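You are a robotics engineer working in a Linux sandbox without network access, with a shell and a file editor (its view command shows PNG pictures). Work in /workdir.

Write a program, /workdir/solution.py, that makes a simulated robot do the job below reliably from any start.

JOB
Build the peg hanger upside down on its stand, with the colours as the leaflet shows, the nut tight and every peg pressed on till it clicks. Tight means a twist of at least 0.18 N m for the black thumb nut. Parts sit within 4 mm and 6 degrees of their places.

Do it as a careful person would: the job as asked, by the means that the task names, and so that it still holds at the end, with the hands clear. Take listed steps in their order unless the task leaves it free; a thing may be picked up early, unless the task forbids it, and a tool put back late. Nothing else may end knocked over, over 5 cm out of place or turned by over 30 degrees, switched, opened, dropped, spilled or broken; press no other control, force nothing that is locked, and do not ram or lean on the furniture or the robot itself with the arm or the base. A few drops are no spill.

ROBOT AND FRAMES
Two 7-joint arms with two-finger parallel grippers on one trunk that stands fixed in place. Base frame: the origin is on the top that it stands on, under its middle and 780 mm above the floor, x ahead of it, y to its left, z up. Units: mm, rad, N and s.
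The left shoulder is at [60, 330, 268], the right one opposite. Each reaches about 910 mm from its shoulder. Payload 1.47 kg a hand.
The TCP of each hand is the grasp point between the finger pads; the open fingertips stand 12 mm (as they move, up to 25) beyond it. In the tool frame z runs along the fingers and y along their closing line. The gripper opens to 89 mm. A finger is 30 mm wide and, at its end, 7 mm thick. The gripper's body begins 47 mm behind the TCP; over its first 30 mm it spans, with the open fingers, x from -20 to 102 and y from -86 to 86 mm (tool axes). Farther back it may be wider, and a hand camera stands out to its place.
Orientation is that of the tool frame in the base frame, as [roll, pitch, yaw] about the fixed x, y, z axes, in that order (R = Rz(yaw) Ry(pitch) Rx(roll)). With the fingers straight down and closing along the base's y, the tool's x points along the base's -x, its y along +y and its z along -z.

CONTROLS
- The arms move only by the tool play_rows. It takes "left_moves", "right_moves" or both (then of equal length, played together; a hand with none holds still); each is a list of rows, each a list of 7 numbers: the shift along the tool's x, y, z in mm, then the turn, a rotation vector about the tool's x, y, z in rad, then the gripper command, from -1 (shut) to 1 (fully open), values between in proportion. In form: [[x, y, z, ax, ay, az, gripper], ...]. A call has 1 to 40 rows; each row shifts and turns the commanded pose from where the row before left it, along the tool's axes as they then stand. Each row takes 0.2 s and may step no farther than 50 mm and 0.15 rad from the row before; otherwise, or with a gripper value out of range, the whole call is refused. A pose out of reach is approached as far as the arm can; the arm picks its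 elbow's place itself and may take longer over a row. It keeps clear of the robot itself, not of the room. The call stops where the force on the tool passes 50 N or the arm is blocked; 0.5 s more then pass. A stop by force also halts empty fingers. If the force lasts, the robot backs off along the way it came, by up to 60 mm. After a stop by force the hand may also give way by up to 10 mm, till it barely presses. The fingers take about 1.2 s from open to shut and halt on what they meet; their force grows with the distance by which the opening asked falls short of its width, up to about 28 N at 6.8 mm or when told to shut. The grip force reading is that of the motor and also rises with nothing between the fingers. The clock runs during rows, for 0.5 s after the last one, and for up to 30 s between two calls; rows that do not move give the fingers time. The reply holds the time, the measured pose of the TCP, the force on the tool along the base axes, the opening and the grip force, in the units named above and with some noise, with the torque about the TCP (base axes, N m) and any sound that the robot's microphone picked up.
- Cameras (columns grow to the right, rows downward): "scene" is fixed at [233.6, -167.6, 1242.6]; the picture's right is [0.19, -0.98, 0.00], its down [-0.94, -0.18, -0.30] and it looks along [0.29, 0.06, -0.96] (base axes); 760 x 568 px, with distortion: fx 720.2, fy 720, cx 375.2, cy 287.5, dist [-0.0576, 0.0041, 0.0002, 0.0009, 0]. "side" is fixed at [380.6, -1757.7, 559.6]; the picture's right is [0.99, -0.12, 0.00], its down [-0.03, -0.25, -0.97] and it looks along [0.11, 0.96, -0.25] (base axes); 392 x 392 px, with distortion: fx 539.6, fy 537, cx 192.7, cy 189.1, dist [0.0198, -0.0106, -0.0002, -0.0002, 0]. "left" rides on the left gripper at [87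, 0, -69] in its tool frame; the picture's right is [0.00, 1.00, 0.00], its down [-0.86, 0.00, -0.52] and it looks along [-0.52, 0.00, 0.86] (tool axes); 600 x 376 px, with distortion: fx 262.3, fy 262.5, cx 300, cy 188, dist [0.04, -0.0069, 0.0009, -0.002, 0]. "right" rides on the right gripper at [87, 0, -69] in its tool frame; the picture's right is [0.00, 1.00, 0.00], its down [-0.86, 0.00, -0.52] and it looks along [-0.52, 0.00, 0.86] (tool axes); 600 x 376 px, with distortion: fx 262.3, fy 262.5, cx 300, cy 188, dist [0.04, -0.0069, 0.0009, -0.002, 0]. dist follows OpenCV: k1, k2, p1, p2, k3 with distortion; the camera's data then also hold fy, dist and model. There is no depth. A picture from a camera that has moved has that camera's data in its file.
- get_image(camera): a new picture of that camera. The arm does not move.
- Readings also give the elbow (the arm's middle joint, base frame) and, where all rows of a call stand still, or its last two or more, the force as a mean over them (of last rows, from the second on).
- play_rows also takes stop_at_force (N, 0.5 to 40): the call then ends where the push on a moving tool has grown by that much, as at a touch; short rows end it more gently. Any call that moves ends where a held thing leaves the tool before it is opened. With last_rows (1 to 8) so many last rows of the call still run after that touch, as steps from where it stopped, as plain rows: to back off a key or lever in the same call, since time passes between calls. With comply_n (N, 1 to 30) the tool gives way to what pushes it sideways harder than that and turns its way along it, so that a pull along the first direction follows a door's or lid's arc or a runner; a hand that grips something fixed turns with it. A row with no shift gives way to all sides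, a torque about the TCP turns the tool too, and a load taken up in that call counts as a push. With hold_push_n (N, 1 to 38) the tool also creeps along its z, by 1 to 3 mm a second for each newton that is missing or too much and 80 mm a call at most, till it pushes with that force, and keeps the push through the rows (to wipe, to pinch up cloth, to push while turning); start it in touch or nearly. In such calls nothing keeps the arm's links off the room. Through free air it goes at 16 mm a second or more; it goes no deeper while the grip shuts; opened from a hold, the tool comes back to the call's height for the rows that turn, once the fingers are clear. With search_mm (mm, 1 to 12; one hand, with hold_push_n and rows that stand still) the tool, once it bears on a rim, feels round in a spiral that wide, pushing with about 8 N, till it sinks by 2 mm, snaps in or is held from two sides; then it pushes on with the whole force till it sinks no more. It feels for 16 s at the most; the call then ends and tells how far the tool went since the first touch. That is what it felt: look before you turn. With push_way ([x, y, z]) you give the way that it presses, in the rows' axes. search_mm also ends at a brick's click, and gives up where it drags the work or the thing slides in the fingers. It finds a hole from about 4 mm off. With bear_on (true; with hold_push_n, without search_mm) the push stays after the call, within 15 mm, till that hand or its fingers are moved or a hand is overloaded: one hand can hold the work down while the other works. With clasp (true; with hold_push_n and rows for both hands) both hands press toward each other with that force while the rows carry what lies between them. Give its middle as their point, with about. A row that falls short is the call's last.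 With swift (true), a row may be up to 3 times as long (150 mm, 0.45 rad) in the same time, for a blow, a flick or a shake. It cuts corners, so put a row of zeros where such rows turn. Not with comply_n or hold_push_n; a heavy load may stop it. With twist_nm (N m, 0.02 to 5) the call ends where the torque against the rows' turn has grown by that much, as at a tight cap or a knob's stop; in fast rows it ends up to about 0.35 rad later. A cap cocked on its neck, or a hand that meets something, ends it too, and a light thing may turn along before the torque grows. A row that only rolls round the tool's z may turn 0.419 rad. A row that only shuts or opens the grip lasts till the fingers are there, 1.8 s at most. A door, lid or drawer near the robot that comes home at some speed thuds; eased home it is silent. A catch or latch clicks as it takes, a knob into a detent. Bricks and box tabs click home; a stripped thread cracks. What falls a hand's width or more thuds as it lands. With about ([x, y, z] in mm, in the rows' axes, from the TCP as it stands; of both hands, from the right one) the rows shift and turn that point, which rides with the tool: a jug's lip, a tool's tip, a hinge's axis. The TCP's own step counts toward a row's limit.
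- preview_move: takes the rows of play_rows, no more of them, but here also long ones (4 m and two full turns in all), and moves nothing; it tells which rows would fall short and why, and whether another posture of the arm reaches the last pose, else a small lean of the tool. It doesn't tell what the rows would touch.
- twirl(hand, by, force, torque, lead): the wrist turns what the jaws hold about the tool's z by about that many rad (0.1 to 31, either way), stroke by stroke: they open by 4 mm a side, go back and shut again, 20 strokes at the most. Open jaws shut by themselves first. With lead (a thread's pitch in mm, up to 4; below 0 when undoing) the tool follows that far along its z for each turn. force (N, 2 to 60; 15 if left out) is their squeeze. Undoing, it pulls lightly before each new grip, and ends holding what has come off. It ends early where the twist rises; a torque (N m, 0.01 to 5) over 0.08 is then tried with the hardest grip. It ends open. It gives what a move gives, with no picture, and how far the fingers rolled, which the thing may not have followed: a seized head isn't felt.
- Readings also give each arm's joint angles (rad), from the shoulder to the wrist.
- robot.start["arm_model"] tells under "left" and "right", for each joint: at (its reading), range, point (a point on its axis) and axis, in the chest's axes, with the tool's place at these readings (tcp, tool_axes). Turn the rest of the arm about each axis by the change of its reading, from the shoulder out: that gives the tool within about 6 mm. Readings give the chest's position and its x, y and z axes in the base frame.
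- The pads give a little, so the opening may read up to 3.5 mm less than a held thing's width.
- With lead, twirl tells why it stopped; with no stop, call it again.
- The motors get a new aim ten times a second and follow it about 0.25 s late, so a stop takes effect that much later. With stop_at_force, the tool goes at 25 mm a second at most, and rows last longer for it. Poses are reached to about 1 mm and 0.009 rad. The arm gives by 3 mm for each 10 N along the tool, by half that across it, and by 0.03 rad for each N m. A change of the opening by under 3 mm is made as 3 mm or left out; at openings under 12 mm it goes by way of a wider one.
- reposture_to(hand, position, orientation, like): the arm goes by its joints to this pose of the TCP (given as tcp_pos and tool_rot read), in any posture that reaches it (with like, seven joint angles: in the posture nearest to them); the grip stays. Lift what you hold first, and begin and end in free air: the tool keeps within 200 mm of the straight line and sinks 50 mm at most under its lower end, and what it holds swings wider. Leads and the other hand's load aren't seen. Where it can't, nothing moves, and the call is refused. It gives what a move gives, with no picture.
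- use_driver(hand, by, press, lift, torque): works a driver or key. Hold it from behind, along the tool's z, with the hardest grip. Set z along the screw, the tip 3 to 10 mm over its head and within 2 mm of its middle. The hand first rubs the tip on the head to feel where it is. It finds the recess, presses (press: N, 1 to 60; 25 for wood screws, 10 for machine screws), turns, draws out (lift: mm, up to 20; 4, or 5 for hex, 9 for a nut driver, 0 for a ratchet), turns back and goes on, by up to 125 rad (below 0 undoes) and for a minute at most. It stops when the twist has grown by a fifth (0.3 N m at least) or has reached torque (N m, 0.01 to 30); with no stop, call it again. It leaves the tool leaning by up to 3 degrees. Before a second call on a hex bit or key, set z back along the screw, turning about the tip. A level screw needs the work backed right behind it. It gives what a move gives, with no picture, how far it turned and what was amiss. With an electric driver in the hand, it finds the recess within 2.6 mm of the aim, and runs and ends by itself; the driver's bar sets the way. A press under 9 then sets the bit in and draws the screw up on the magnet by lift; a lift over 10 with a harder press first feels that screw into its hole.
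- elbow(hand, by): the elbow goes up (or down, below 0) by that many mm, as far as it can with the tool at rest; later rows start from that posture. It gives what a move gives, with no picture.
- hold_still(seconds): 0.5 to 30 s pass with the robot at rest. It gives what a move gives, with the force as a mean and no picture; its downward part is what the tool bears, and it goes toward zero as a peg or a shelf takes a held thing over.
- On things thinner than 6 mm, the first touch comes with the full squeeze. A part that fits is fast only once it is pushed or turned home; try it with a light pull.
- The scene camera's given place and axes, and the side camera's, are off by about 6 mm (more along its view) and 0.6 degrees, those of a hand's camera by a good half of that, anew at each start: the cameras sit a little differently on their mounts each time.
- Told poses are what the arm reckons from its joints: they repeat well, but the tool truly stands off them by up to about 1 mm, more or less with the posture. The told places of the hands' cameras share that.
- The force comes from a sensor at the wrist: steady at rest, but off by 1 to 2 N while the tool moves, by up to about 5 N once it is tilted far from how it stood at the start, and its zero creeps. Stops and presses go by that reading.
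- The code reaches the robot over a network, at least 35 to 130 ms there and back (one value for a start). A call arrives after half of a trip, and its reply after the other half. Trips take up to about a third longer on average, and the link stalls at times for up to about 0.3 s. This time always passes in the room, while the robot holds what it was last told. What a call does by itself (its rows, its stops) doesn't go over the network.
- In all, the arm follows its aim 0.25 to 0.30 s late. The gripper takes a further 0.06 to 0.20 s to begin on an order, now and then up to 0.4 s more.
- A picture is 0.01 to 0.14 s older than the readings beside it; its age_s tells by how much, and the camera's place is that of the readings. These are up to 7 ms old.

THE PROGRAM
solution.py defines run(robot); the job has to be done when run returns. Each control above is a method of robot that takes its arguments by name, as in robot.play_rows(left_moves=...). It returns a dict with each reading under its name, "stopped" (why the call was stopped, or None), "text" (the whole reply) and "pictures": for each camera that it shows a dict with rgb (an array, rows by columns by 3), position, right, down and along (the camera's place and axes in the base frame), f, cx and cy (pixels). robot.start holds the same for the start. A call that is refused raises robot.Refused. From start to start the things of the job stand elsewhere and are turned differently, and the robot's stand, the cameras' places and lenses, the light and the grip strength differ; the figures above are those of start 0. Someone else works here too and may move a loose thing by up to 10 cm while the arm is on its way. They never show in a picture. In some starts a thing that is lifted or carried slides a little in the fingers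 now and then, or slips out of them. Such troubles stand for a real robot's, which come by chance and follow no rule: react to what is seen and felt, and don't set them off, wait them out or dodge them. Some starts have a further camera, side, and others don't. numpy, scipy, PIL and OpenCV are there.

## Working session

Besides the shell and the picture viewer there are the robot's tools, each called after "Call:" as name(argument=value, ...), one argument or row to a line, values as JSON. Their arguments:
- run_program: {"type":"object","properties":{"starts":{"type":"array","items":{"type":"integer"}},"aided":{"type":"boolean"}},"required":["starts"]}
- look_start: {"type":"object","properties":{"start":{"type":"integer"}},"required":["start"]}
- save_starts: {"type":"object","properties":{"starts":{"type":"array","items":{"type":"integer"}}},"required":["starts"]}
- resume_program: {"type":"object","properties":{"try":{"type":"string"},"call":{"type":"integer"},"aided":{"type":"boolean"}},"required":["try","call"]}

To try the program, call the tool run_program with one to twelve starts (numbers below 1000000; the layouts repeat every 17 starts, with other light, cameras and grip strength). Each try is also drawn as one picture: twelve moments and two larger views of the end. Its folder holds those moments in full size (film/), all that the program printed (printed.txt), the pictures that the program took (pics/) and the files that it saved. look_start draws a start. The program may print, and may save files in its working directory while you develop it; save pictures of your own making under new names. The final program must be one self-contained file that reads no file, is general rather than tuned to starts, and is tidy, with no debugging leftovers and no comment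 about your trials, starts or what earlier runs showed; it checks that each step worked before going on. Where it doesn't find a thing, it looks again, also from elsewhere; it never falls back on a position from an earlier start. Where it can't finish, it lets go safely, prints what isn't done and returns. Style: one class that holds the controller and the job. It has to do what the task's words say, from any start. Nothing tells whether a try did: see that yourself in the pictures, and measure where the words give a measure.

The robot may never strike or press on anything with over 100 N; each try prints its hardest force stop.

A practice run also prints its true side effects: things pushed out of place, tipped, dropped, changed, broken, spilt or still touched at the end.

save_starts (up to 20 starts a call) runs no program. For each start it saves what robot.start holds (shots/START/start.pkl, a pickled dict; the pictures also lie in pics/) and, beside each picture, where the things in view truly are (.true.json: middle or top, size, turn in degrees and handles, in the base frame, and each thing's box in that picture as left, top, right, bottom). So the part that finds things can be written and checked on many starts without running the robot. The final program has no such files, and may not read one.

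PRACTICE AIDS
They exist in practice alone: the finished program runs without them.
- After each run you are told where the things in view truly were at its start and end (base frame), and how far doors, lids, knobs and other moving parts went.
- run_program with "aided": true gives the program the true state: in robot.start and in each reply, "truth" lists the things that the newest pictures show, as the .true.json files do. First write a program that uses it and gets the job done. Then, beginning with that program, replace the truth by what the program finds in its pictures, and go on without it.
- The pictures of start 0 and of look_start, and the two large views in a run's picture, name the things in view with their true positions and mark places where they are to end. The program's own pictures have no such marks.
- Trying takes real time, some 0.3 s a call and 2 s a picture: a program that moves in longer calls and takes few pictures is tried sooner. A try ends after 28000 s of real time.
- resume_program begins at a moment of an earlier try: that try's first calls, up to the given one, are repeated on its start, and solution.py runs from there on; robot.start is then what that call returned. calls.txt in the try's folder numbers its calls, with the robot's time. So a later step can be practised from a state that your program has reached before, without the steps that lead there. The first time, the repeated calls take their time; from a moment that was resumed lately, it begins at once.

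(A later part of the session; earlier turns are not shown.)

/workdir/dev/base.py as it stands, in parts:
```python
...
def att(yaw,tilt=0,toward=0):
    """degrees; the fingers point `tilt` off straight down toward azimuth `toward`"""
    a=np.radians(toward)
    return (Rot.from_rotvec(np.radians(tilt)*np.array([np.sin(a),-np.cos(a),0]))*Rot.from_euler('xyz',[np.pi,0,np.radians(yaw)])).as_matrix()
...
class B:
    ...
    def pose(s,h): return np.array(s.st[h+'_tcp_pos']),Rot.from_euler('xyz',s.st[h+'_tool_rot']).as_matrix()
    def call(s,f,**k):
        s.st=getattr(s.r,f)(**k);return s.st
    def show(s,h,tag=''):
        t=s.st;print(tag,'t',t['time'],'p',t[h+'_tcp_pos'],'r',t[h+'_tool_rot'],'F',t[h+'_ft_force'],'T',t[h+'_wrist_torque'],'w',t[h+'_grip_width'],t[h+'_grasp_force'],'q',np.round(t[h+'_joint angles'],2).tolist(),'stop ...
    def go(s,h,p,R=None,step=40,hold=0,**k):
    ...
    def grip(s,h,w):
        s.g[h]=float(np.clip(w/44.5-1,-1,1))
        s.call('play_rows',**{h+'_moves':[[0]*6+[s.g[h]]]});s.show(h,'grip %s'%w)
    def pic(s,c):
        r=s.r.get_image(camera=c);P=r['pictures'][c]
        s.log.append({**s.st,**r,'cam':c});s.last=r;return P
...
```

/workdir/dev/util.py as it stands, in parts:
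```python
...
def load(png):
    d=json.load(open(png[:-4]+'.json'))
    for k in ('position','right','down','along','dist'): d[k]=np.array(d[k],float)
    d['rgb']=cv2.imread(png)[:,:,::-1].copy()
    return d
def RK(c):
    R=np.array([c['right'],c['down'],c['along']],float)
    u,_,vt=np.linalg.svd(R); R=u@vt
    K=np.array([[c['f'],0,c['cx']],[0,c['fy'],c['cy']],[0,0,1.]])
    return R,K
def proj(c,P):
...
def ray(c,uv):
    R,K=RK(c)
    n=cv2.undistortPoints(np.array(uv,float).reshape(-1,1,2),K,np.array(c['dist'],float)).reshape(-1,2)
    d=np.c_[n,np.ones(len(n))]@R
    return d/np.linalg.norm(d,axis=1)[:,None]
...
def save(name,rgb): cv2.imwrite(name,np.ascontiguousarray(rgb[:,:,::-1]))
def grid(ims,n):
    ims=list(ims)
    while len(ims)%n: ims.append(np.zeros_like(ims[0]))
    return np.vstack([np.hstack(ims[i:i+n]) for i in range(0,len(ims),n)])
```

Call:
run_program(
  starts=[0],
  aided=true,
)

```text
start 0: the program ran to its end; ended at 62 s after 46 calls; force stops 0; side effects: none; picture: runs/004_start0/film.png
truly, at the start (base frame, mm): grey hanger arm middle [337.0, -100.0, 19.0], turned 40.0 degrees; grey hanger arm middle [316.0, -219.0, 19.0], turned 25.0 degrees; grey hanger arm middle [331.0, -277.0, 19.0], turned 45.0 degrees; grey hanger arm middle [519.0, -176.0, 19.0], turned 55.0 degrees; green clamp disc middle [450.0, -135.0, 13.0], turned -34.0 degrees; black thumb nut middle [319.0, -397.0, 13.0], turned -112.0 degrees; yellow swivel peg middle [689.0, 32.0, 39.0], turned 45.0 degrees; yellow swivel peg middle [732.0, 74.0, 39.0], turned 44.0 degrees; yellow swivel peg middle [774.0, 117.0, 39.0], turned 44.0 degrees; yellow swivel peg middle [640.0, 82.0, 39.0], turned 45.0 degrees; blue swivel peg middle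 [682.0, 124.0, 39.0], turned 45.0 degrees; blue swivel peg middle [725.0, 166.0, 39.0], turned 44.0 degrees; blue swivel peg middle [590.0, 132.0, 39.0], turned 45.0 degrees; blue swivel peg middle [633.0, 174.0, 39.0], turned 45.0 degrees; red swivel peg middle [676.0, 216.0, 39.0], turned 45.0 degrees; spray nozzle middle [404.0, 641.0, 199.0], turned to 90.0 degrees (shut 0.0, open 90.0)
truly, at the end (base frame, mm): grey hanger arm middle [337.0, -100.0, 19.0], turned 40.0 degrees; grey hanger arm middle [316.0, -219.0, 19.0], turned 25.0 degrees; grey hanger arm middle [331.0, -277.0, 19.0], turned 45.0 degrees; grey hanger arm middle [519.0, -176.0, 19.0], turned 55.0 degrees; green clamp disc middle [450.0, -135.0, 13.0], turned -34.0 degrees; black thumb nut middle [319.0, -397.0, 13.0], turned -112.0 degrees; yellow swivel peg middle [689.0, 32.0, 39.0], turned 45.0 degrees; yellow swivel peg middle [732.0, 74.0, 39.0], turned 44.0 degrees; yellow swivel peg middle [774.0, 117.0, 39.0], turned 44.0 degrees; yellow swivel peg middle [640.0, 82.0, 39.0], turned 45.0 degrees; blue swivel peg middle [682.0, 124.0, 39.0], turned 45.0 degrees; blue swivel peg middle [725.0, 166.0, 39.0], turned 44.0 degrees; blue swivel peg middle [590.0, 132.0, 39.0], turned 45.0 degrees; blue swivel peg middle [633.0, 174.0, 39.0], turned 45.0 degrees; red swivel peg middle [676.0, 216.0, 39.0], turned 45.0 degrees; spray nozzle middle [404.0, 641.0, 199.0], turned to 90.0 degrees (shut 0.0, open 90.0)
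truly, parts that move: spray nozzle turns from 0 (shut) to 90 (open) degrees: 90 at the start, 90 to 90 on the way, 90 at the end
 None
go [344.5, -79.5, 160.2] t 31.0 p [345.2, -78.8, 160.6] r [-3.14, 0.614, -0.78] F [0.1, 0.0, -0.4] T [0.01, 0.03, 0.01] w 89.0 0.0 q [1.01, -0.05, -0.59, 2.35, 0.6, 1.15, 0.87] stop None
go [560.0, -40.0, 200.0] t 35.8 p [558.9, -40.6, 199.7] r [3.136, 0.002, 0.785] F [0.0, -0.1, 0.0] T [0.01, 0.01, 0.0] w 89.0 0.1 q [0.96, 0.43, -0.52, 1.62, 0.22, 1.15, -0.4] stop None
go [600.0, 40.0, 170.0] t 38.2 p [599.5, 41.5, 169.5] r [-3.133, -0.611, 0.778] F [0.2, -0.3, -0.1] T [0.04, 0.02, 0.03] w 89.0 0.1 q [0.88, 0.4, -0.28, 1.93, 0.74, 0.28, -0.78] stop None
go [660.0, 95.0, 120.0] t 40.3 p [661.5, 93.5, 121.3] r [3.14, -0.611, 0.787] F [0.0, 0.1, -0.3] T [0.01, 0.01, 0.0] w 89.0 0.2 q [0.82, 0.73, -0.24, 1.57, 0.73, 0.32, -0.73] stop None
go [560.0, -40.0, 200.0] t 42.8 p [559.5, -39.5, 199.0] r [3.138, -0.002, 0.787] F [0.0, 0.0, 0.0] T [0.0, -0.01, 0.0] w 89.0 0.0 q [1.0, 0.44, -0.58, 1.62, 0.26, 1.15, -0.42] stop None
go [660.0, 0.0, 160.0] t 47.2 p [658.7, -0.2, 158.9] r [-3.138, 0.349, -0.789] F [0.2, -0.2, -0.1] T [0.01, 0.02, 0.0] w 89.0 0.0 q [0.36, 1.2, 0.1, 0.39, 0.23, 1.68, 1.21] stop None
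go [670.0, 45.0, 100.0] t 48.2 p [658.7, -0.4, 158.9] r [-3.138, 0.349, -0.787] F [0.1, 0.0, -0.2] T [0.0, 0.01, 0.01] w 89.0 0.0 q [0.36, 1.2, 0.1, 0.39, 0.23, 1.68, 1.21] stop None
go [560.0, -80.0, 200.0] t 52.0 p [559.3, -80.1, 200.6] r [3.14, -0.002, 0.787] F [-0.1, -0.2, 0.0] T [0.04, 0.0, 0.0] w 89.0 0.0 q [0.27, 0.32, 0.22, 1.72, -0.08, 1.11, -0.27] stop None
go [519.0, -176.0, 110.0] t 53.4 p [518.9, -176.1, 110.9] r [3.14, 0.002, 0.962] F [0.1, 0.0, 0.0] T [0.0, 0.04, 0.0] w 89.0 0.1 q [0.14, 0.21, 0.19, 2.15, -0.06, 0.79, -0.6] stop None
go [519.0, -176.0, 90.0] t 56.5 p [519.6, -176.2, 89.6] r [3.142, 0.009, -0.611] F [0.0, 0.1, 0.2] T [-0.01, 0.0, 0.0] w 89.0 0.1 q [0.3, 0.25, 0.02, 2.16, 0.0, 0.74, 0.93] stop None
go [450.0, -135.0, 110.0] t 57.9 p [449.0, -135.1, 109.3] r [3.141, -0.007, -0.62] F [0.0, 0.3, 0.2] T [-0.03, 0.0, 0.0] w 89.0 0.0 q [0.39, 0.06, 0.07, 2.34, -0.01, 0.74, 1.1] stop None
go [319.0, -397.0, 110.0] t 60.2 p [320.2, -398.0, 110.9] r [-3.133, -0.002, 0.007] F [0.1, 0.4, -0.1] T [-0.05, 0.02, -0.01] w 89.0 0.1 q [0.06, -0.56, -0.36, 2.89, -0.25, 0.8, -0.08] stop None
go [319.0, -397.0, 60.0] t 61.4 p [319.9, -397.3, 59.2] r [3.131, 0.004, -0.004] F [-0.2, 0.1, 0.3] T [-0.01, -0.03, 0.0] w 89.0 0.1 q [0.07, -0.36, -0.38, 2.94, -0.27, 0.55, -0.05] stop None
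dict_keys(['stopped', 'text', 'taken', 'truth', 'pictures']) taken
```

```bash
cd /workdir; ls runs/004_start0 runs/004_start0/pics | head -80 | tr '\n' ' '; head -13 runs/004_start0/printed.txt | cut -c1-200; python3 - <<'E'
import sys; sys.path.insert(0,'dev')
from util import *
fs=sorted(glob.glob('runs/004_start0/pics/*right.png'))
print(fs)
ims=[load(f)['rgb'] for f in fs]
save('pics/a1.png',grid(ims[1:7],2)); save('pics/a2.png',grid(ims[8:14],2)); save('pics/a3.png',grid(ims[14:],2))
E
```

```text
runs/004_start0: calls.txt film film.png log.pkl pics printed.txt solution.py  runs/004_start0/pics: 000_left.json 000_left.png 000_right.json 000_right.png 000_scene.json 000_scene.png 000_side.json 000_side.png 002_right.json 002_right.png 005_right.json 005_right.png 007_right.json 007_right.png 009_right.json 009_right.png 012_right.json 012_right.png 015_right.json 015_right.png 017_right.json 017_right.png 021_right.json 021_right.png 023_right.json 023_right.png 025_right.json 025_right.png 028_right.json 028_right.png 032_right.json 032_right.png 034_right.json 034_right.png 038_right.json 038_right.png 040_right.json 040_right.png 044_right.json 044_right.png 046_right.json 046_right.png 048_right.json 048_right.png 051_right.json 051_right.png 053_right.json 053_right.png 054_scene.json 054_scene.png 055_side.json 055_side.png go [470.0, -100.0, 250.0] t 4.0 p [470.9, -100.2, 249.5] r [-3.141, 0.002, 0.78] F [-0.4, -0.7, 0.2] T [0.09, -0.07, -0.01] w 89.0 0.1 q [1.12, -0.01, -0.61, 1.99, -0.01, 1.16, -0.26] stop None
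go [475.9, -51.1, 150.0] t 5.5 p [474.6, -50.8, 149.7] r [-3.142, -0.002, 0.791] F [-0.3, 0.1, -0.6] T [-0.01, -0.03, 0.01] w 89.0 0.0 q [1.18, 0.22, -0.61, 2.05, 0.16, 0.92, -0.32] stop None
go [470.0, -37.0, 135.0] t 7.5 p [470.0, -37.0, 134.9] r [3.141, 0.002, -0.002] F [0.0, -0.3, -0.1] T [0.05, -0.01, 0.01] w 89.0 0.0 q [1.25, 0.28, -0.66, 2.04, 0.22, 0.89, 0.46] stop None
go [475.9, -22.9, 135.0] t 9.4 p [476.2, -22.6, 135.4] r [3.142, 0.002, -0.785] F [-0.2, -0.2, 0.0] T [0.02, -0.02, 0.0] w 89.0 0.1 q [1.36, 0.36, -0.78, 1.98, 0.32, 0.93, 1.2] stop None
go [490.0, -17.0, 135.0] t 11.3 p [489.3, -17.1, 134.7] r [-3.14, -0.002, -1.572] F [-0.1, -0.3, 0.1] T [0.05, -0.02, 0.0] w 89.0 0.1 q [1.44, 0.47, -0.91, 1.91, 0.44, 0.98, 1.9] stop None
go [504.1, -51.1, 135.0] t 17.9 p [504.5, -51.2, 134.0] r [3.14, 0.003, 2.361] F [-0.2, 0.1, 0.0] T [-0.01, -0.03, 0.0] w 89.0 0.0 q [0.86, 0.3, -0.32, 1.96, 0.12, 0.9, -1.88] stop None
go [490.0, -57.0, 135.0] t 19.8 p [490.6, -57.5, 135.7] r [-3.141, 0.0, 1.562] F [0.2, 0.2, 0.1] T [-0.02, 0.03, 0.01] w 89.0 0.1 q [0.94, 0.26, -0.4, 2.02, 0.13, 0.89, -1.09] stop None
go [520.0, -60.0, 250.0] t 24.0 p [520.3, -59.7, 249.9] r [-3.138, 0.004, -0.776] F [0.0, 0.1, -0.1] T [-0.02, 0.0, 0.0] w 89.0 0.0 q [1.18, 0.26, -0.74, 1.73, 0.19, 1.22, 1.18] stop None
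go [442.5, -7.5, 168.2] t 25.6 p [442.4, -7.8, 167.5] r [3.136, 0.611, -0.789] F [0.1, -0.1, 0.1] T [-0.03, 0.0, 0.01] w 89.0 0.0 q [0.97, 0.36, -0.58, 1.87, 0.78, 1.34, 0.85] stop None
go [501.6, 118.4, 132.1] t 27.2 p [501.7, 118.6, 132.4] r [3.135, 0.609, -0.789] F [-0.2, 0.3, 0.2] T [-0.06, -0.04, 0.0] w 89.0 0.1 q [0.89, 0.79, -0.47, 1.31, 0.92, 1.42, 1.0] stop None
go [444.5, 20.5, 120.2] t 28.7 p [444.3, 19.9, 119.6] r [-3.134, 0.609, -0.785] F [0.1, 0.0, 0.2] T [-0.02, -0.01, 0.0] w 89.0 0.0 q [0.96, 0.47, -0.52, 1.86, 0.86, 1.25, 0.81] stop None
go [344.5, -79.5, 160.2] t 31.0 p [345.2, -78.8, 160.6] r [-3.14, 0.614, -0.78] F [0.1, 0.0, -0.4] T [0.01, 0.03, 0.01] w 89.0 0.0 q [1.01, -0.05, -0.59, 2.35, 0.6, 1.15, 0.87] stop None
go [560.0, -40.0, 200.0] t 35.8 p [558.9, -40.6, 199.7] r [3.136, 0.002, 0.785] F [0.0, -0.1, 0.0] T [0.01, 0.01, 0.0] w 89.0 0.1 q [0.96, 0.43, -0.52, 1.62, 0.22, 1.15, -0.4] stop None
['runs/004_start0/pics/000_right.png', 'runs/004_start0/pics/002_right.png', 'runs/004_start0/pics/005_right.png', 'runs/004_start0/pics/007_right.png', 'runs/004_start0/pics/009_right.png', 'runs/004_start0/pics/012_right.png', 'runs/004_start0/pics/015_right.png', 'runs/004_start0/pics/017_right.png', 'runs/004_start0/pics/021_right.png', 'runs/004_start0/pics/023_right.png', 'runs/004_start0/pics/025_right.png', 'runs/004_start0/pics/028_right.png', 'runs/004_start0/pics/032_right.png', 'runs/004_start0/pics/034_right.png', 'runs/004_start0/pics/038_right.png', 'runs/004_start0/pics/040_right.png', 'runs/004_start0/pics/044_right.png', 'runs/004_start0/pics/046_right.png', 'runs/004_start0/pics/048_right.png', 'runs/004_start0/pics/051_right.png', 'runs/004_start0/pics/053_right.png']
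```

View /workdir/pics/a1.png

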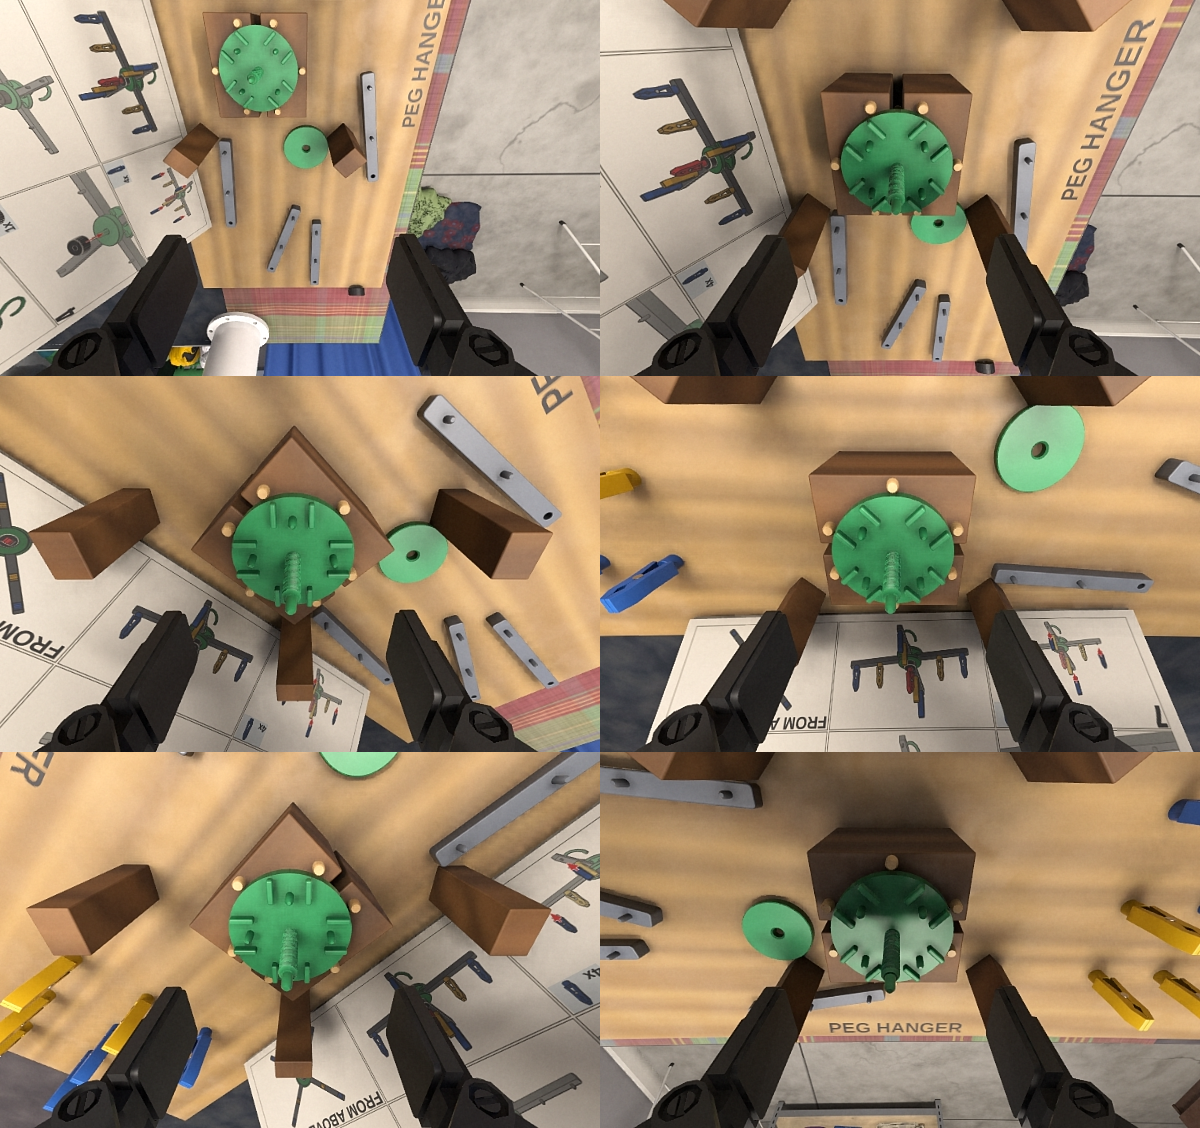

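View /workdir/pics/a2.png

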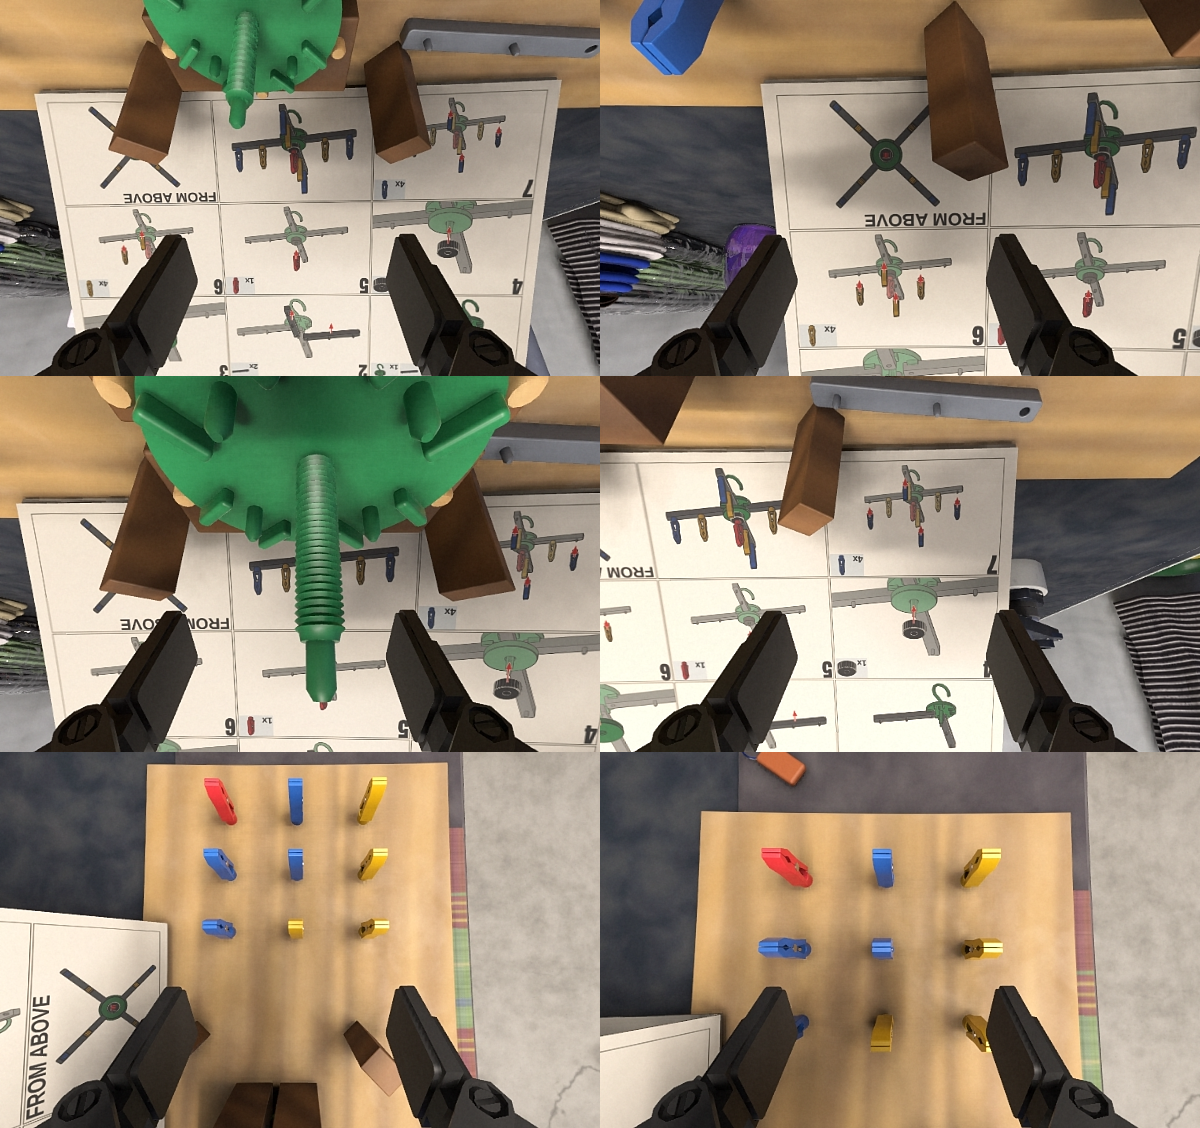

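View /workdir/pics/a3.png

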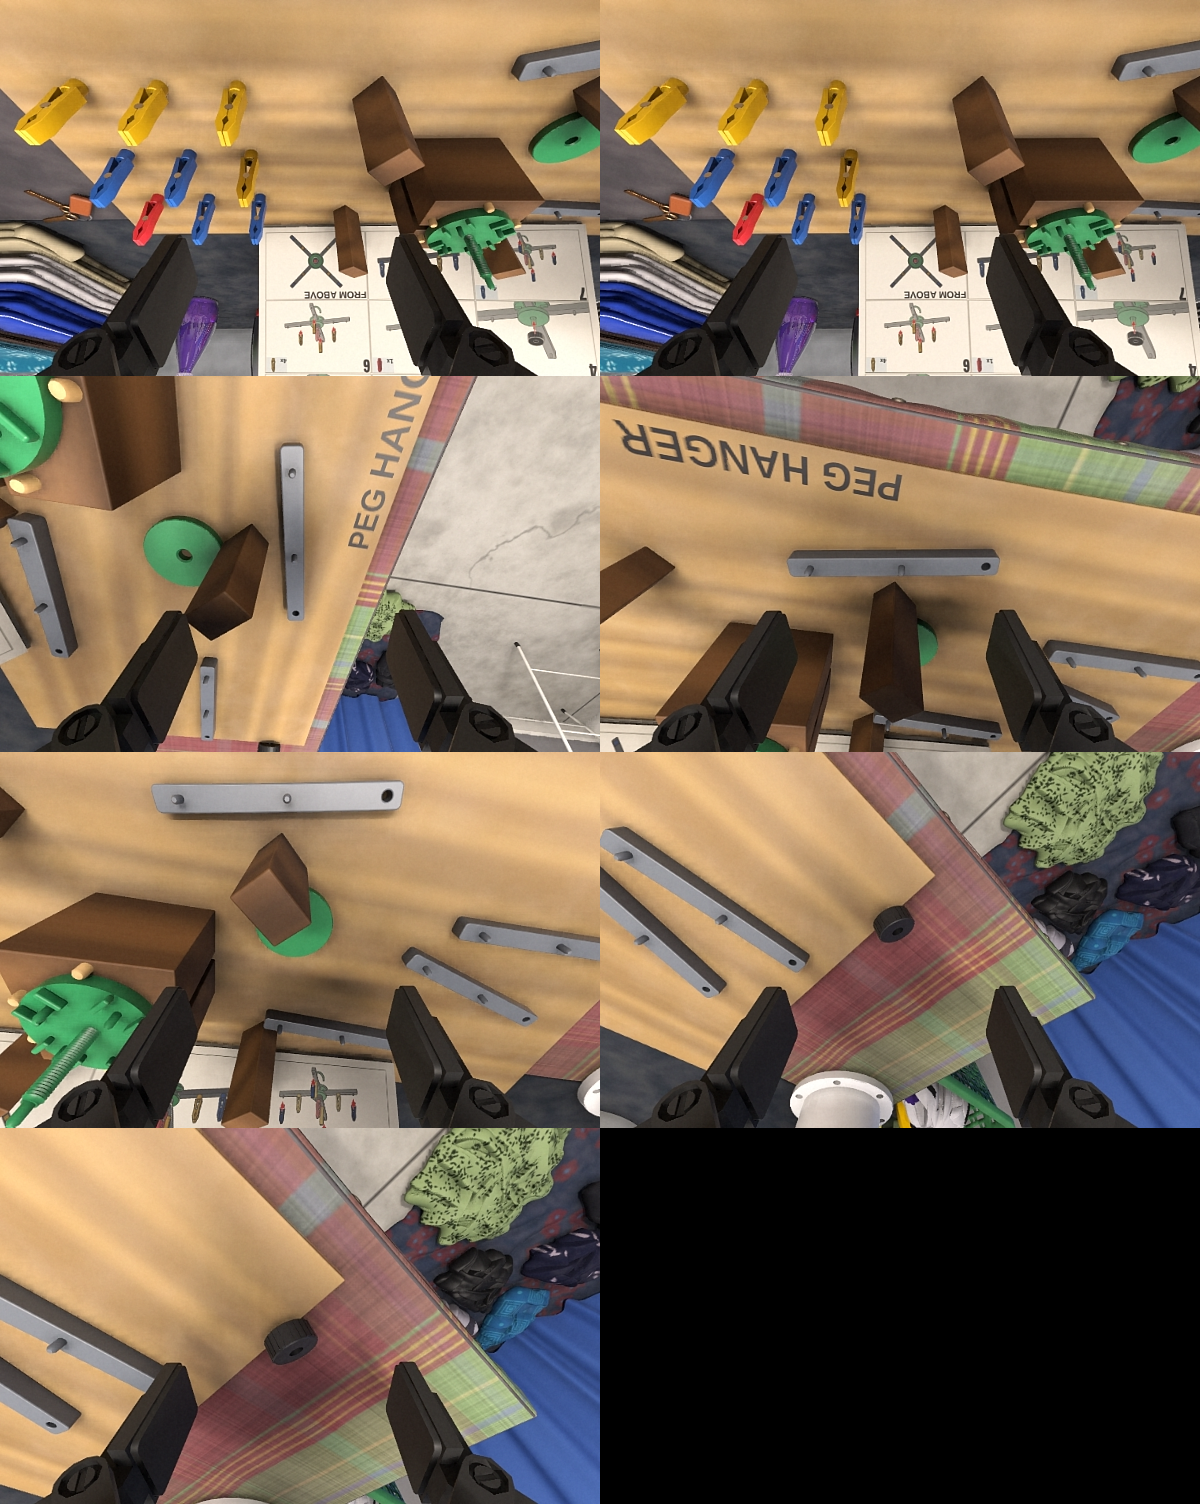

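```bash
cd /workdir; cat > dev/ba.py <<'E'
import sys; sys.path.insert(0,'/workdir/dev')
from util import *
from scipy.optimize import least_squares
np.set_printoptions(precision=2,suppress=True,linewidth=150)
def corr(c,x):
    c=dict(c);R,_=RK(c)
    c['position']=c['position']+R.T@x[:3]
    R2=Rot.from_rotvec(x[3:6]/100).as_matrix().T@R
    c['right'],c['down'],c['along']=R2
    if len(x)>6: c['f']=c['f']*(1+x[6]/100);c['fy']=c['fy']*(1+x[6]/100)
    return c
def calib(cams,n=6):
    sift=cv2.SIFT_create(contrastThreshold=0.015)
    mask=np.full((376,600),255,np.uint8);mask[225:,40:205]=0;mask[225:,380:560]=0
    F=[sift.detectAndCompute(cv2.resize(cv2.cvtColor(c['rgb'],cv2.COLOR_RGB2GRAY),None,fx=2,fy=2,interpolation=cv2.INTER_CUBIC),cv2.resize(mask,None,fx=2,fy=2)) for c in cams]
    M=[]
    for i in range(len(cams)):
        for j in range(i):
            if np.linalg.norm(cams[i]['position']-cams[j]['position'])<25: continue
            m=[a for a,b in cv2.BFMatcher().knnMatch(F[i][1],F[j][1],k=2) if a.distance<0.7*b.distance]
            if len(m)<3: continue
            M.append((i,j,(np.array([F[i][0][a.queryIdx].pt for a in m])-0.75)/2,(np.array([F[j][0][a.trainIdx].pt for a in m])-0.75)/2))
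    def res(x):
        C=[corr(c,x) for c in cams];o=[]
        for i,j,a,b in M:
            da,db=ray(C[i],a),ray(C[j],b);t=C[j]['position']-C[i]['position'];t/=np.linalg.norm(t)
            na,nb=np.cross(t,da),np.cross(t,db)
            o.append(262*(na*db).sum(1)/np.sqrt((na**2).sum(1)+(nb**2).sum(1)))
        return np.concatenate(o)
    x=np.zeros(n)
    for s in (4,1,0.4):
        r=least_squares(res,x,loss='cauchy',f_scale=s);x=r.x
    e=res(x);print(len(e),(abs(e)<1).sum(),np.median(abs(e)),np.median(abs(res(np.zeros(6)))),x)
    return x
if __name__=='__main__':
    L=pickle.load(open('/workdir/runs/004_start0/log.pkl','rb'))
    cams=[l['pictures']['right'] for l in L if l['cam']=='right']
    print({k:v for k,v in cams[0].items() if k!='rgb'})
    for l in L[:4]:
        c=l['pictures']['right'];R=Rot.from_euler('xyz',l['right_tool_rot']).as_matrix()
        print(R.T@(c['position']-l['right_tcp_pos']),R.T@c['along']*100,R.T@c['right']*100,l['right_tcp_pos'])
    calib(cams,7);calib(cams[:10]);calib(cams[10:]);x=calib(cams)
    pickle.dump([corr(c,x) for c in cams],open('/workdir/dev/cams4.pkl','wb'))
    print([t for l in L for t in l['truth'] if 'hub' in t['name']][:1])
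E
python3 dev/ba.py
```

```text
{'position': array([531.1, -37.8, 318.4]), 'right': array([ 0.71, -0.71, -0.  ]), 'down': array([-0.61, -0.6 ,  0.52]), 'along': array([-0.37, -0.37, -0.86]), 'f': 262.3, 'cx': 300.0, 'cy': 188.0, 'fy': 262.5, 'dist': array([ 0.04, -0.01,  0.  , -0.  ,  0.  ]), 'model': 'radial', 'age_s': 0.034}
[ 86.54  -2.06 -69.07] [-51.66   0.23  85.62] [  0.37 100.01  -0.04] [470.9, -100.2, 249.5]
[ 86.62  -0.69 -69.83] [-51.5   -0.16  85.73] [  0.16 100.     0.26] [474.6, -50.8, 149.7]
[ 86.36  -0.33 -68.97] [-51.73   0.04  85.58] [  0.19 100.     0.07] [470.0, -37.0, 134.9]
[ 86.34   0.22 -69.07] [-51.86   0.08  85.5 ] [  0.12 100.01  -0.02] [476.2, -22.6, 135.4]
10415 3899 19.564277009094994 19.470772830850727 [ 4.56  1.12 -5.53 -0.   -0.28  0.42  0.23]
3584 1402 16.172672923393556 15.93051622586687 [ 4.75  1.11 -5.14 -0.05 -0.37  0.48]
2651 1179 8.07803145975527 8.443757721060372 [ 3.76  1.19 -6.05  0.03  0.1   0.24]
10415 3897 19.558894529761574 19.470772830850727 [ 4.61  1.11 -5.04  0.01 -0.31  0.42]
[{'name': 'green hanger hub', 'centre': [491.0, -38.0, 73.0], 'size': [64.0, 64.0, 118.0], 'yaw': 45.0, 'tilt': 0, 'foot_top_z': [14.0, 132.0]}]
```

```bash
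cd /workdir; cat >> dev/util.py <<'E'
def planeview(c,o,ex,ey,r0,r1,s,step=10):
    """picture warped onto the plane o+a*ex+b*ey, a in r0, b in r1 (b up), with a grid"""
    a=np.arange(r0[0],r0[1],1/s);b=np.arange(r1[1],r1[0],-1/s);A,Bm=np.meshgrid(a,b)
    uv=proj(c,np.array(o,float)+A[...,None]*np.array(ex,float)+Bm[...,None]*np.array(ey,float)).astype(np.float32)
    im=cv2.remap(c['rgb'],uv[...,0],uv[...,1],cv2.INTER_CUBIC);ov=im.copy()
    if step:
        for v in range(int(np.ceil(r0[0]/step))*step,int(r0[1]),step):
            x=int(round((v-r0[0])*s));cv2.line(ov,(x,0),(x,im.shape[0]),(255,255,255),1);cv2.putText(im,str(v),(x+1,10),0,0.35,(255,0,0));cv2.putText(ov,str(v),(x+1,10),0,0.35,(255,0,0))
        for v in range(int(np.ceil(r1[0]/step))*step,int(r1[1]),step):
            y=int(round((r1[1]-v)*s));cv2.line(ov,(0,y),(im.shape[1],y),(255,255,255),1);cv2.putText(im,str(v),(1,y-1),0,0.35,(255,0,0));cv2.putText(ov,str(v),(1,y-1),0,0.35,(255,0,0))
    return cv2.addWeighted(im,0.7,ov,0.3,0)
E
python3 - <<'E'
import sys; sys.path.insert(0,'dev')
from util import *
C=pickle.load(open('dev/cams4.pkl','rb'))
H=np.array([491,-38,0.])
ims=[]
for k in (2,4,9):
    c=C[k];d=H-c['position'];d[2]=0;d/=np.linalg.norm(d)
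    ims.append(planeview(c,H,[d[1],-d[0],0],[0,0,1],(-40,40),(60,145),6))
for k in (2,4,6):
    ims.append(planeview(C[k],H+[0,0,80],[1,0,0],[0,1,0],(-40,40),(-42.5,42.5),6))
save('pics/a4.png',grid(ims,3))
E
```

```text
(no output)
```

View /workdir/pics/a4.png

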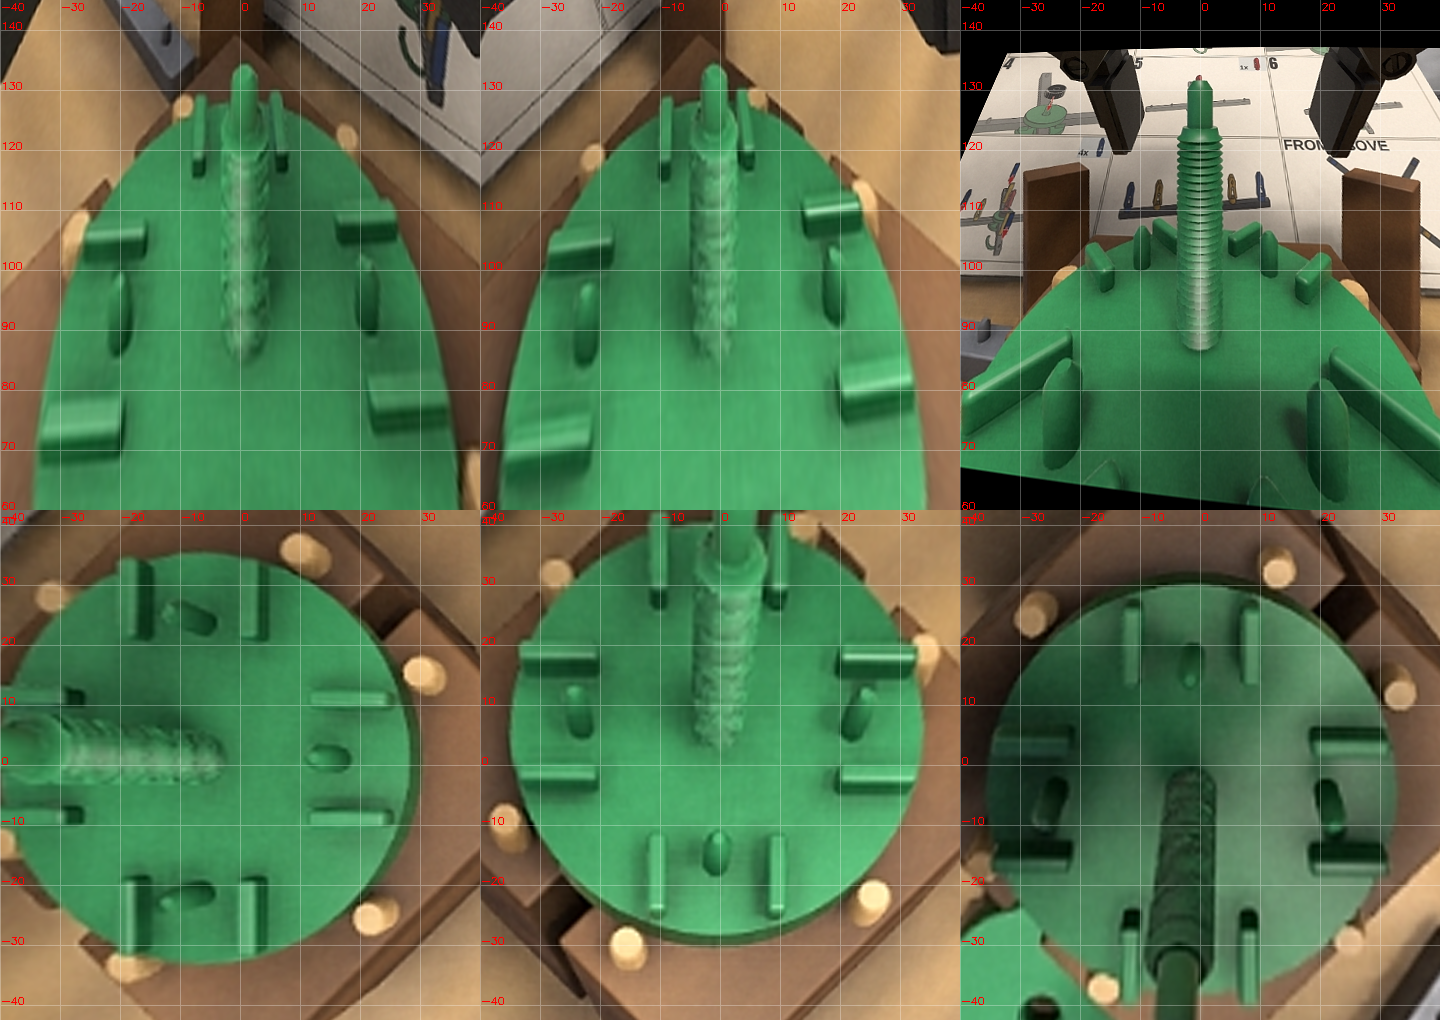

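```bash
cd /workdir; python3 - <<'E'
import sys; sys.path.insert(0,'dev')
from util import *
C=pickle.load(open('dev/cams4.pkl','rb'))
H=np.array([491,-38,0.])
ims=[]
for k in (2,4,6):
    ims.append(planeview(C[k],H+[0,0,89],[1,0,0],[0,1,0],(-40,40),(-40,40),6))
r1=np.hstack(ims)
u=np.array([np.cos(np.radians(55)),np.sin(np.radians(55)),0]);v=np.array([-u[1],u[0],0])
r2=np.hstack([planeview(C[17],[519,-176,21],u,v,(-80,80),(-15,15),6),planeview(C[17],[519,-176,0],u,[0,0,1],(-40,40),(5,35),6)])
r3=np.hstack([planeview(C[16],[519,-176,21],u,v,(-80,80),(-15,15),6),planeview(C[16],[519,-176,0],u,[0,0,1],(-80,0),(5,35),6)])
d=np.array([1,1,0])/2**.5
r4=np.hstack([planeview(C[3],[450,-135,17],[1,0,0],[0,1,0],(-40,40),(-40,40),6),planeview(C[14],[689,32,0],d,[0,0,1],(-20,20),(0,80),6),planeview(C[14],[682,124,0],d,[0,0,1],(-20,20),(0,80),6),planeview(C[12],[682,124,69],d,[-d[0],d[1],0],(-20,20),(-40,40),6),planeview(C[12],[725,166,0],[d[0],-d[1],0],[0,0,1],(-20,20),(0,80),6)])
save('pics/a5.png',np.vstack([r1,r2,r3,r4]))
E
```

```text
(no output)
```

View /workdir/pics/a5.png

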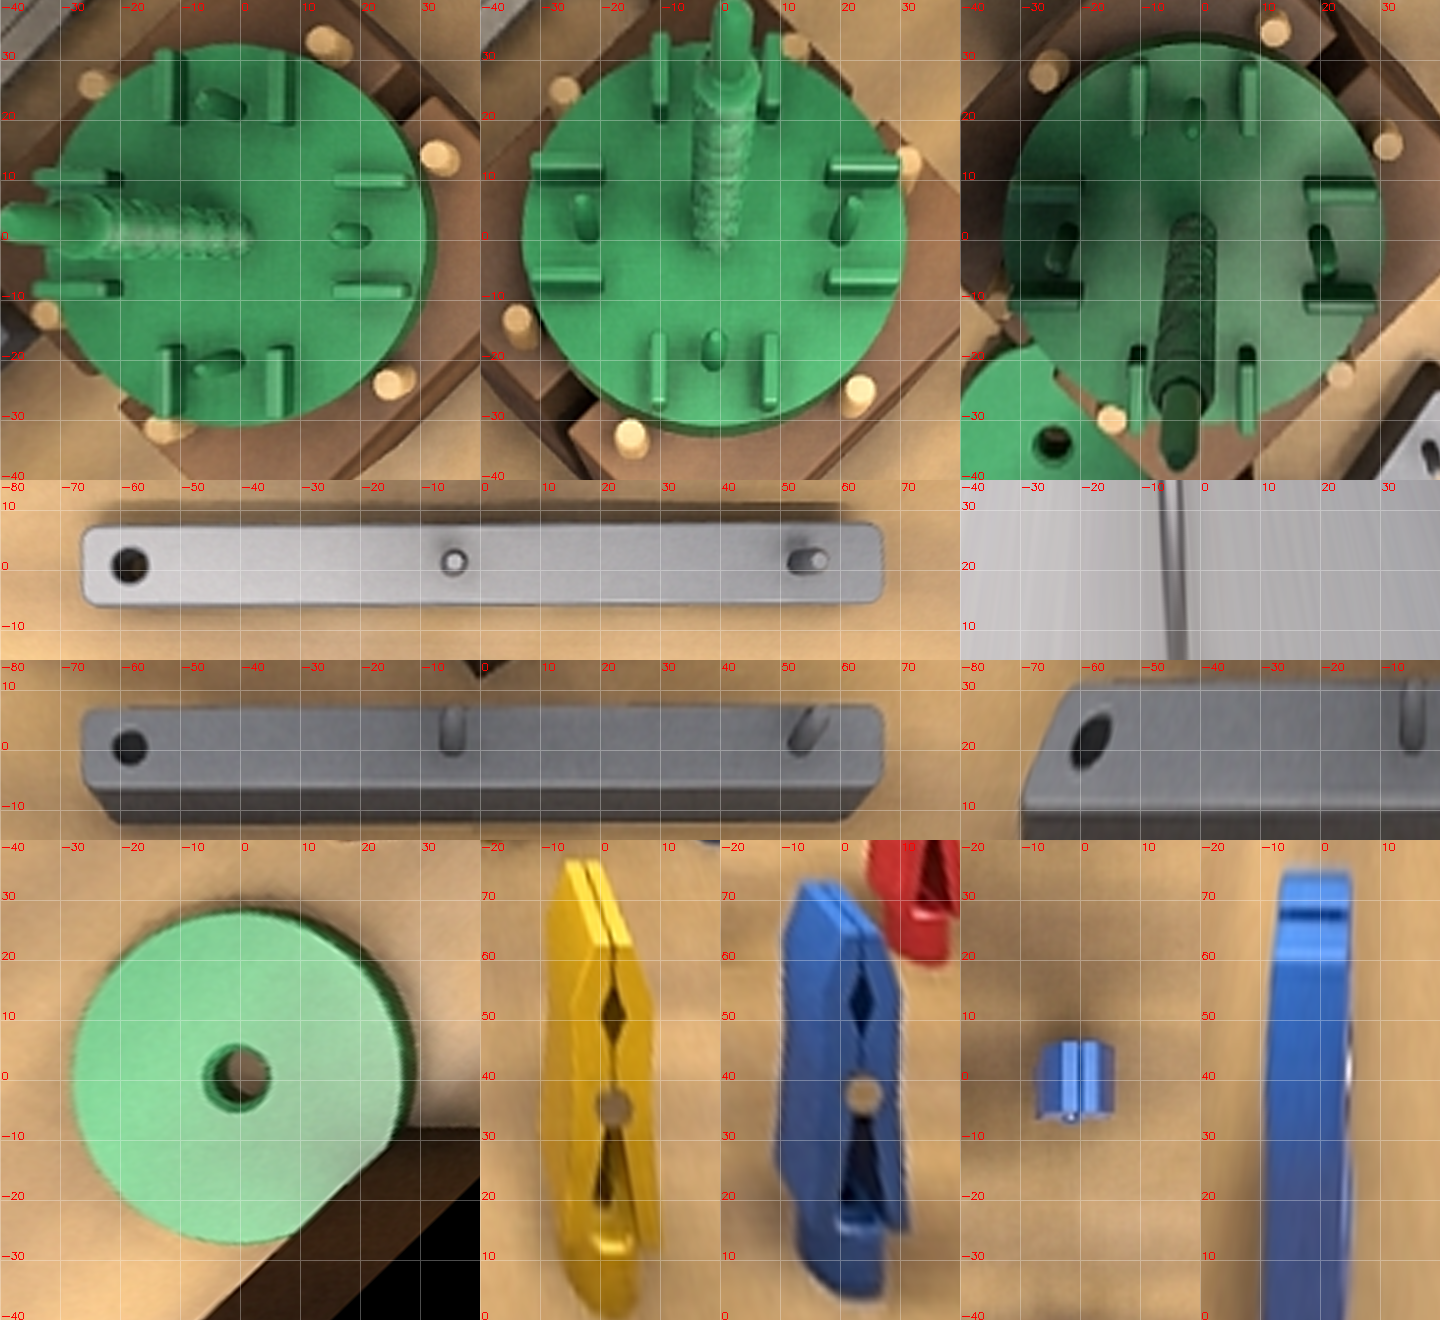

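```bash
cd /workdir; cat dev/base.py - > solution.py <<'E'
def run(robot):
    b=B(robot);h='right'
    R=att(45)
    def err(p,R,tag):
        p1,R1=b.pose(h);print(tag,b.st['time'],np.round(p1-p,2),np.round(Rot.from_matrix(R1@R.T).as_rotvec()*1000,1))
    p=np.array([400,-260,100.]);b.go(h,p,R);err(p,R,'go')
    for i in range(3): b.call('hold_still',seconds=0.5);err(p,R,'hold')
    for i in range(3): b.call('play_rows',right_moves=[[0,0,0,0,0,0,1]]);err(p,R,'zero')
    for i in range(4): b.go(h,p,R);err(p,R,'again')
    for i in range(6): b.call('play_rows',right_moves=[[0.3,0,0,0,0,0,1]]);err(p,R,'x+.3')
    for i in range(6): b.call('play_rows',right_moves=[[-0.3,0,0,0,0,0,1]]);err(p,R,'x-.3')
    print(len(b.st['truth']))
    for w in (89,60,40,26,14,0):
        b.grip(h,w);b.go(h,[430,-260,45],R);b.pic(h)
        b.go(h,[430,-260,10],R,step=1.5,stop_at_force=3)
        b.call('hold_still',seconds=0.5);b.show(h,'   touch')
        b.go(h,[430,-260,45],R)
    pickle.dump(b.log,open('log.pkl','wb'))
E
cat > dev/p.sh <<'E'
#!/bin/bash
d=$(ls -d /workdir/runs/* | tail -1); echo $d; cat $d/printed.txt | cut -c1-${1:-200}
E
chmod +x dev/p.sh
```

```text
(no output)
```

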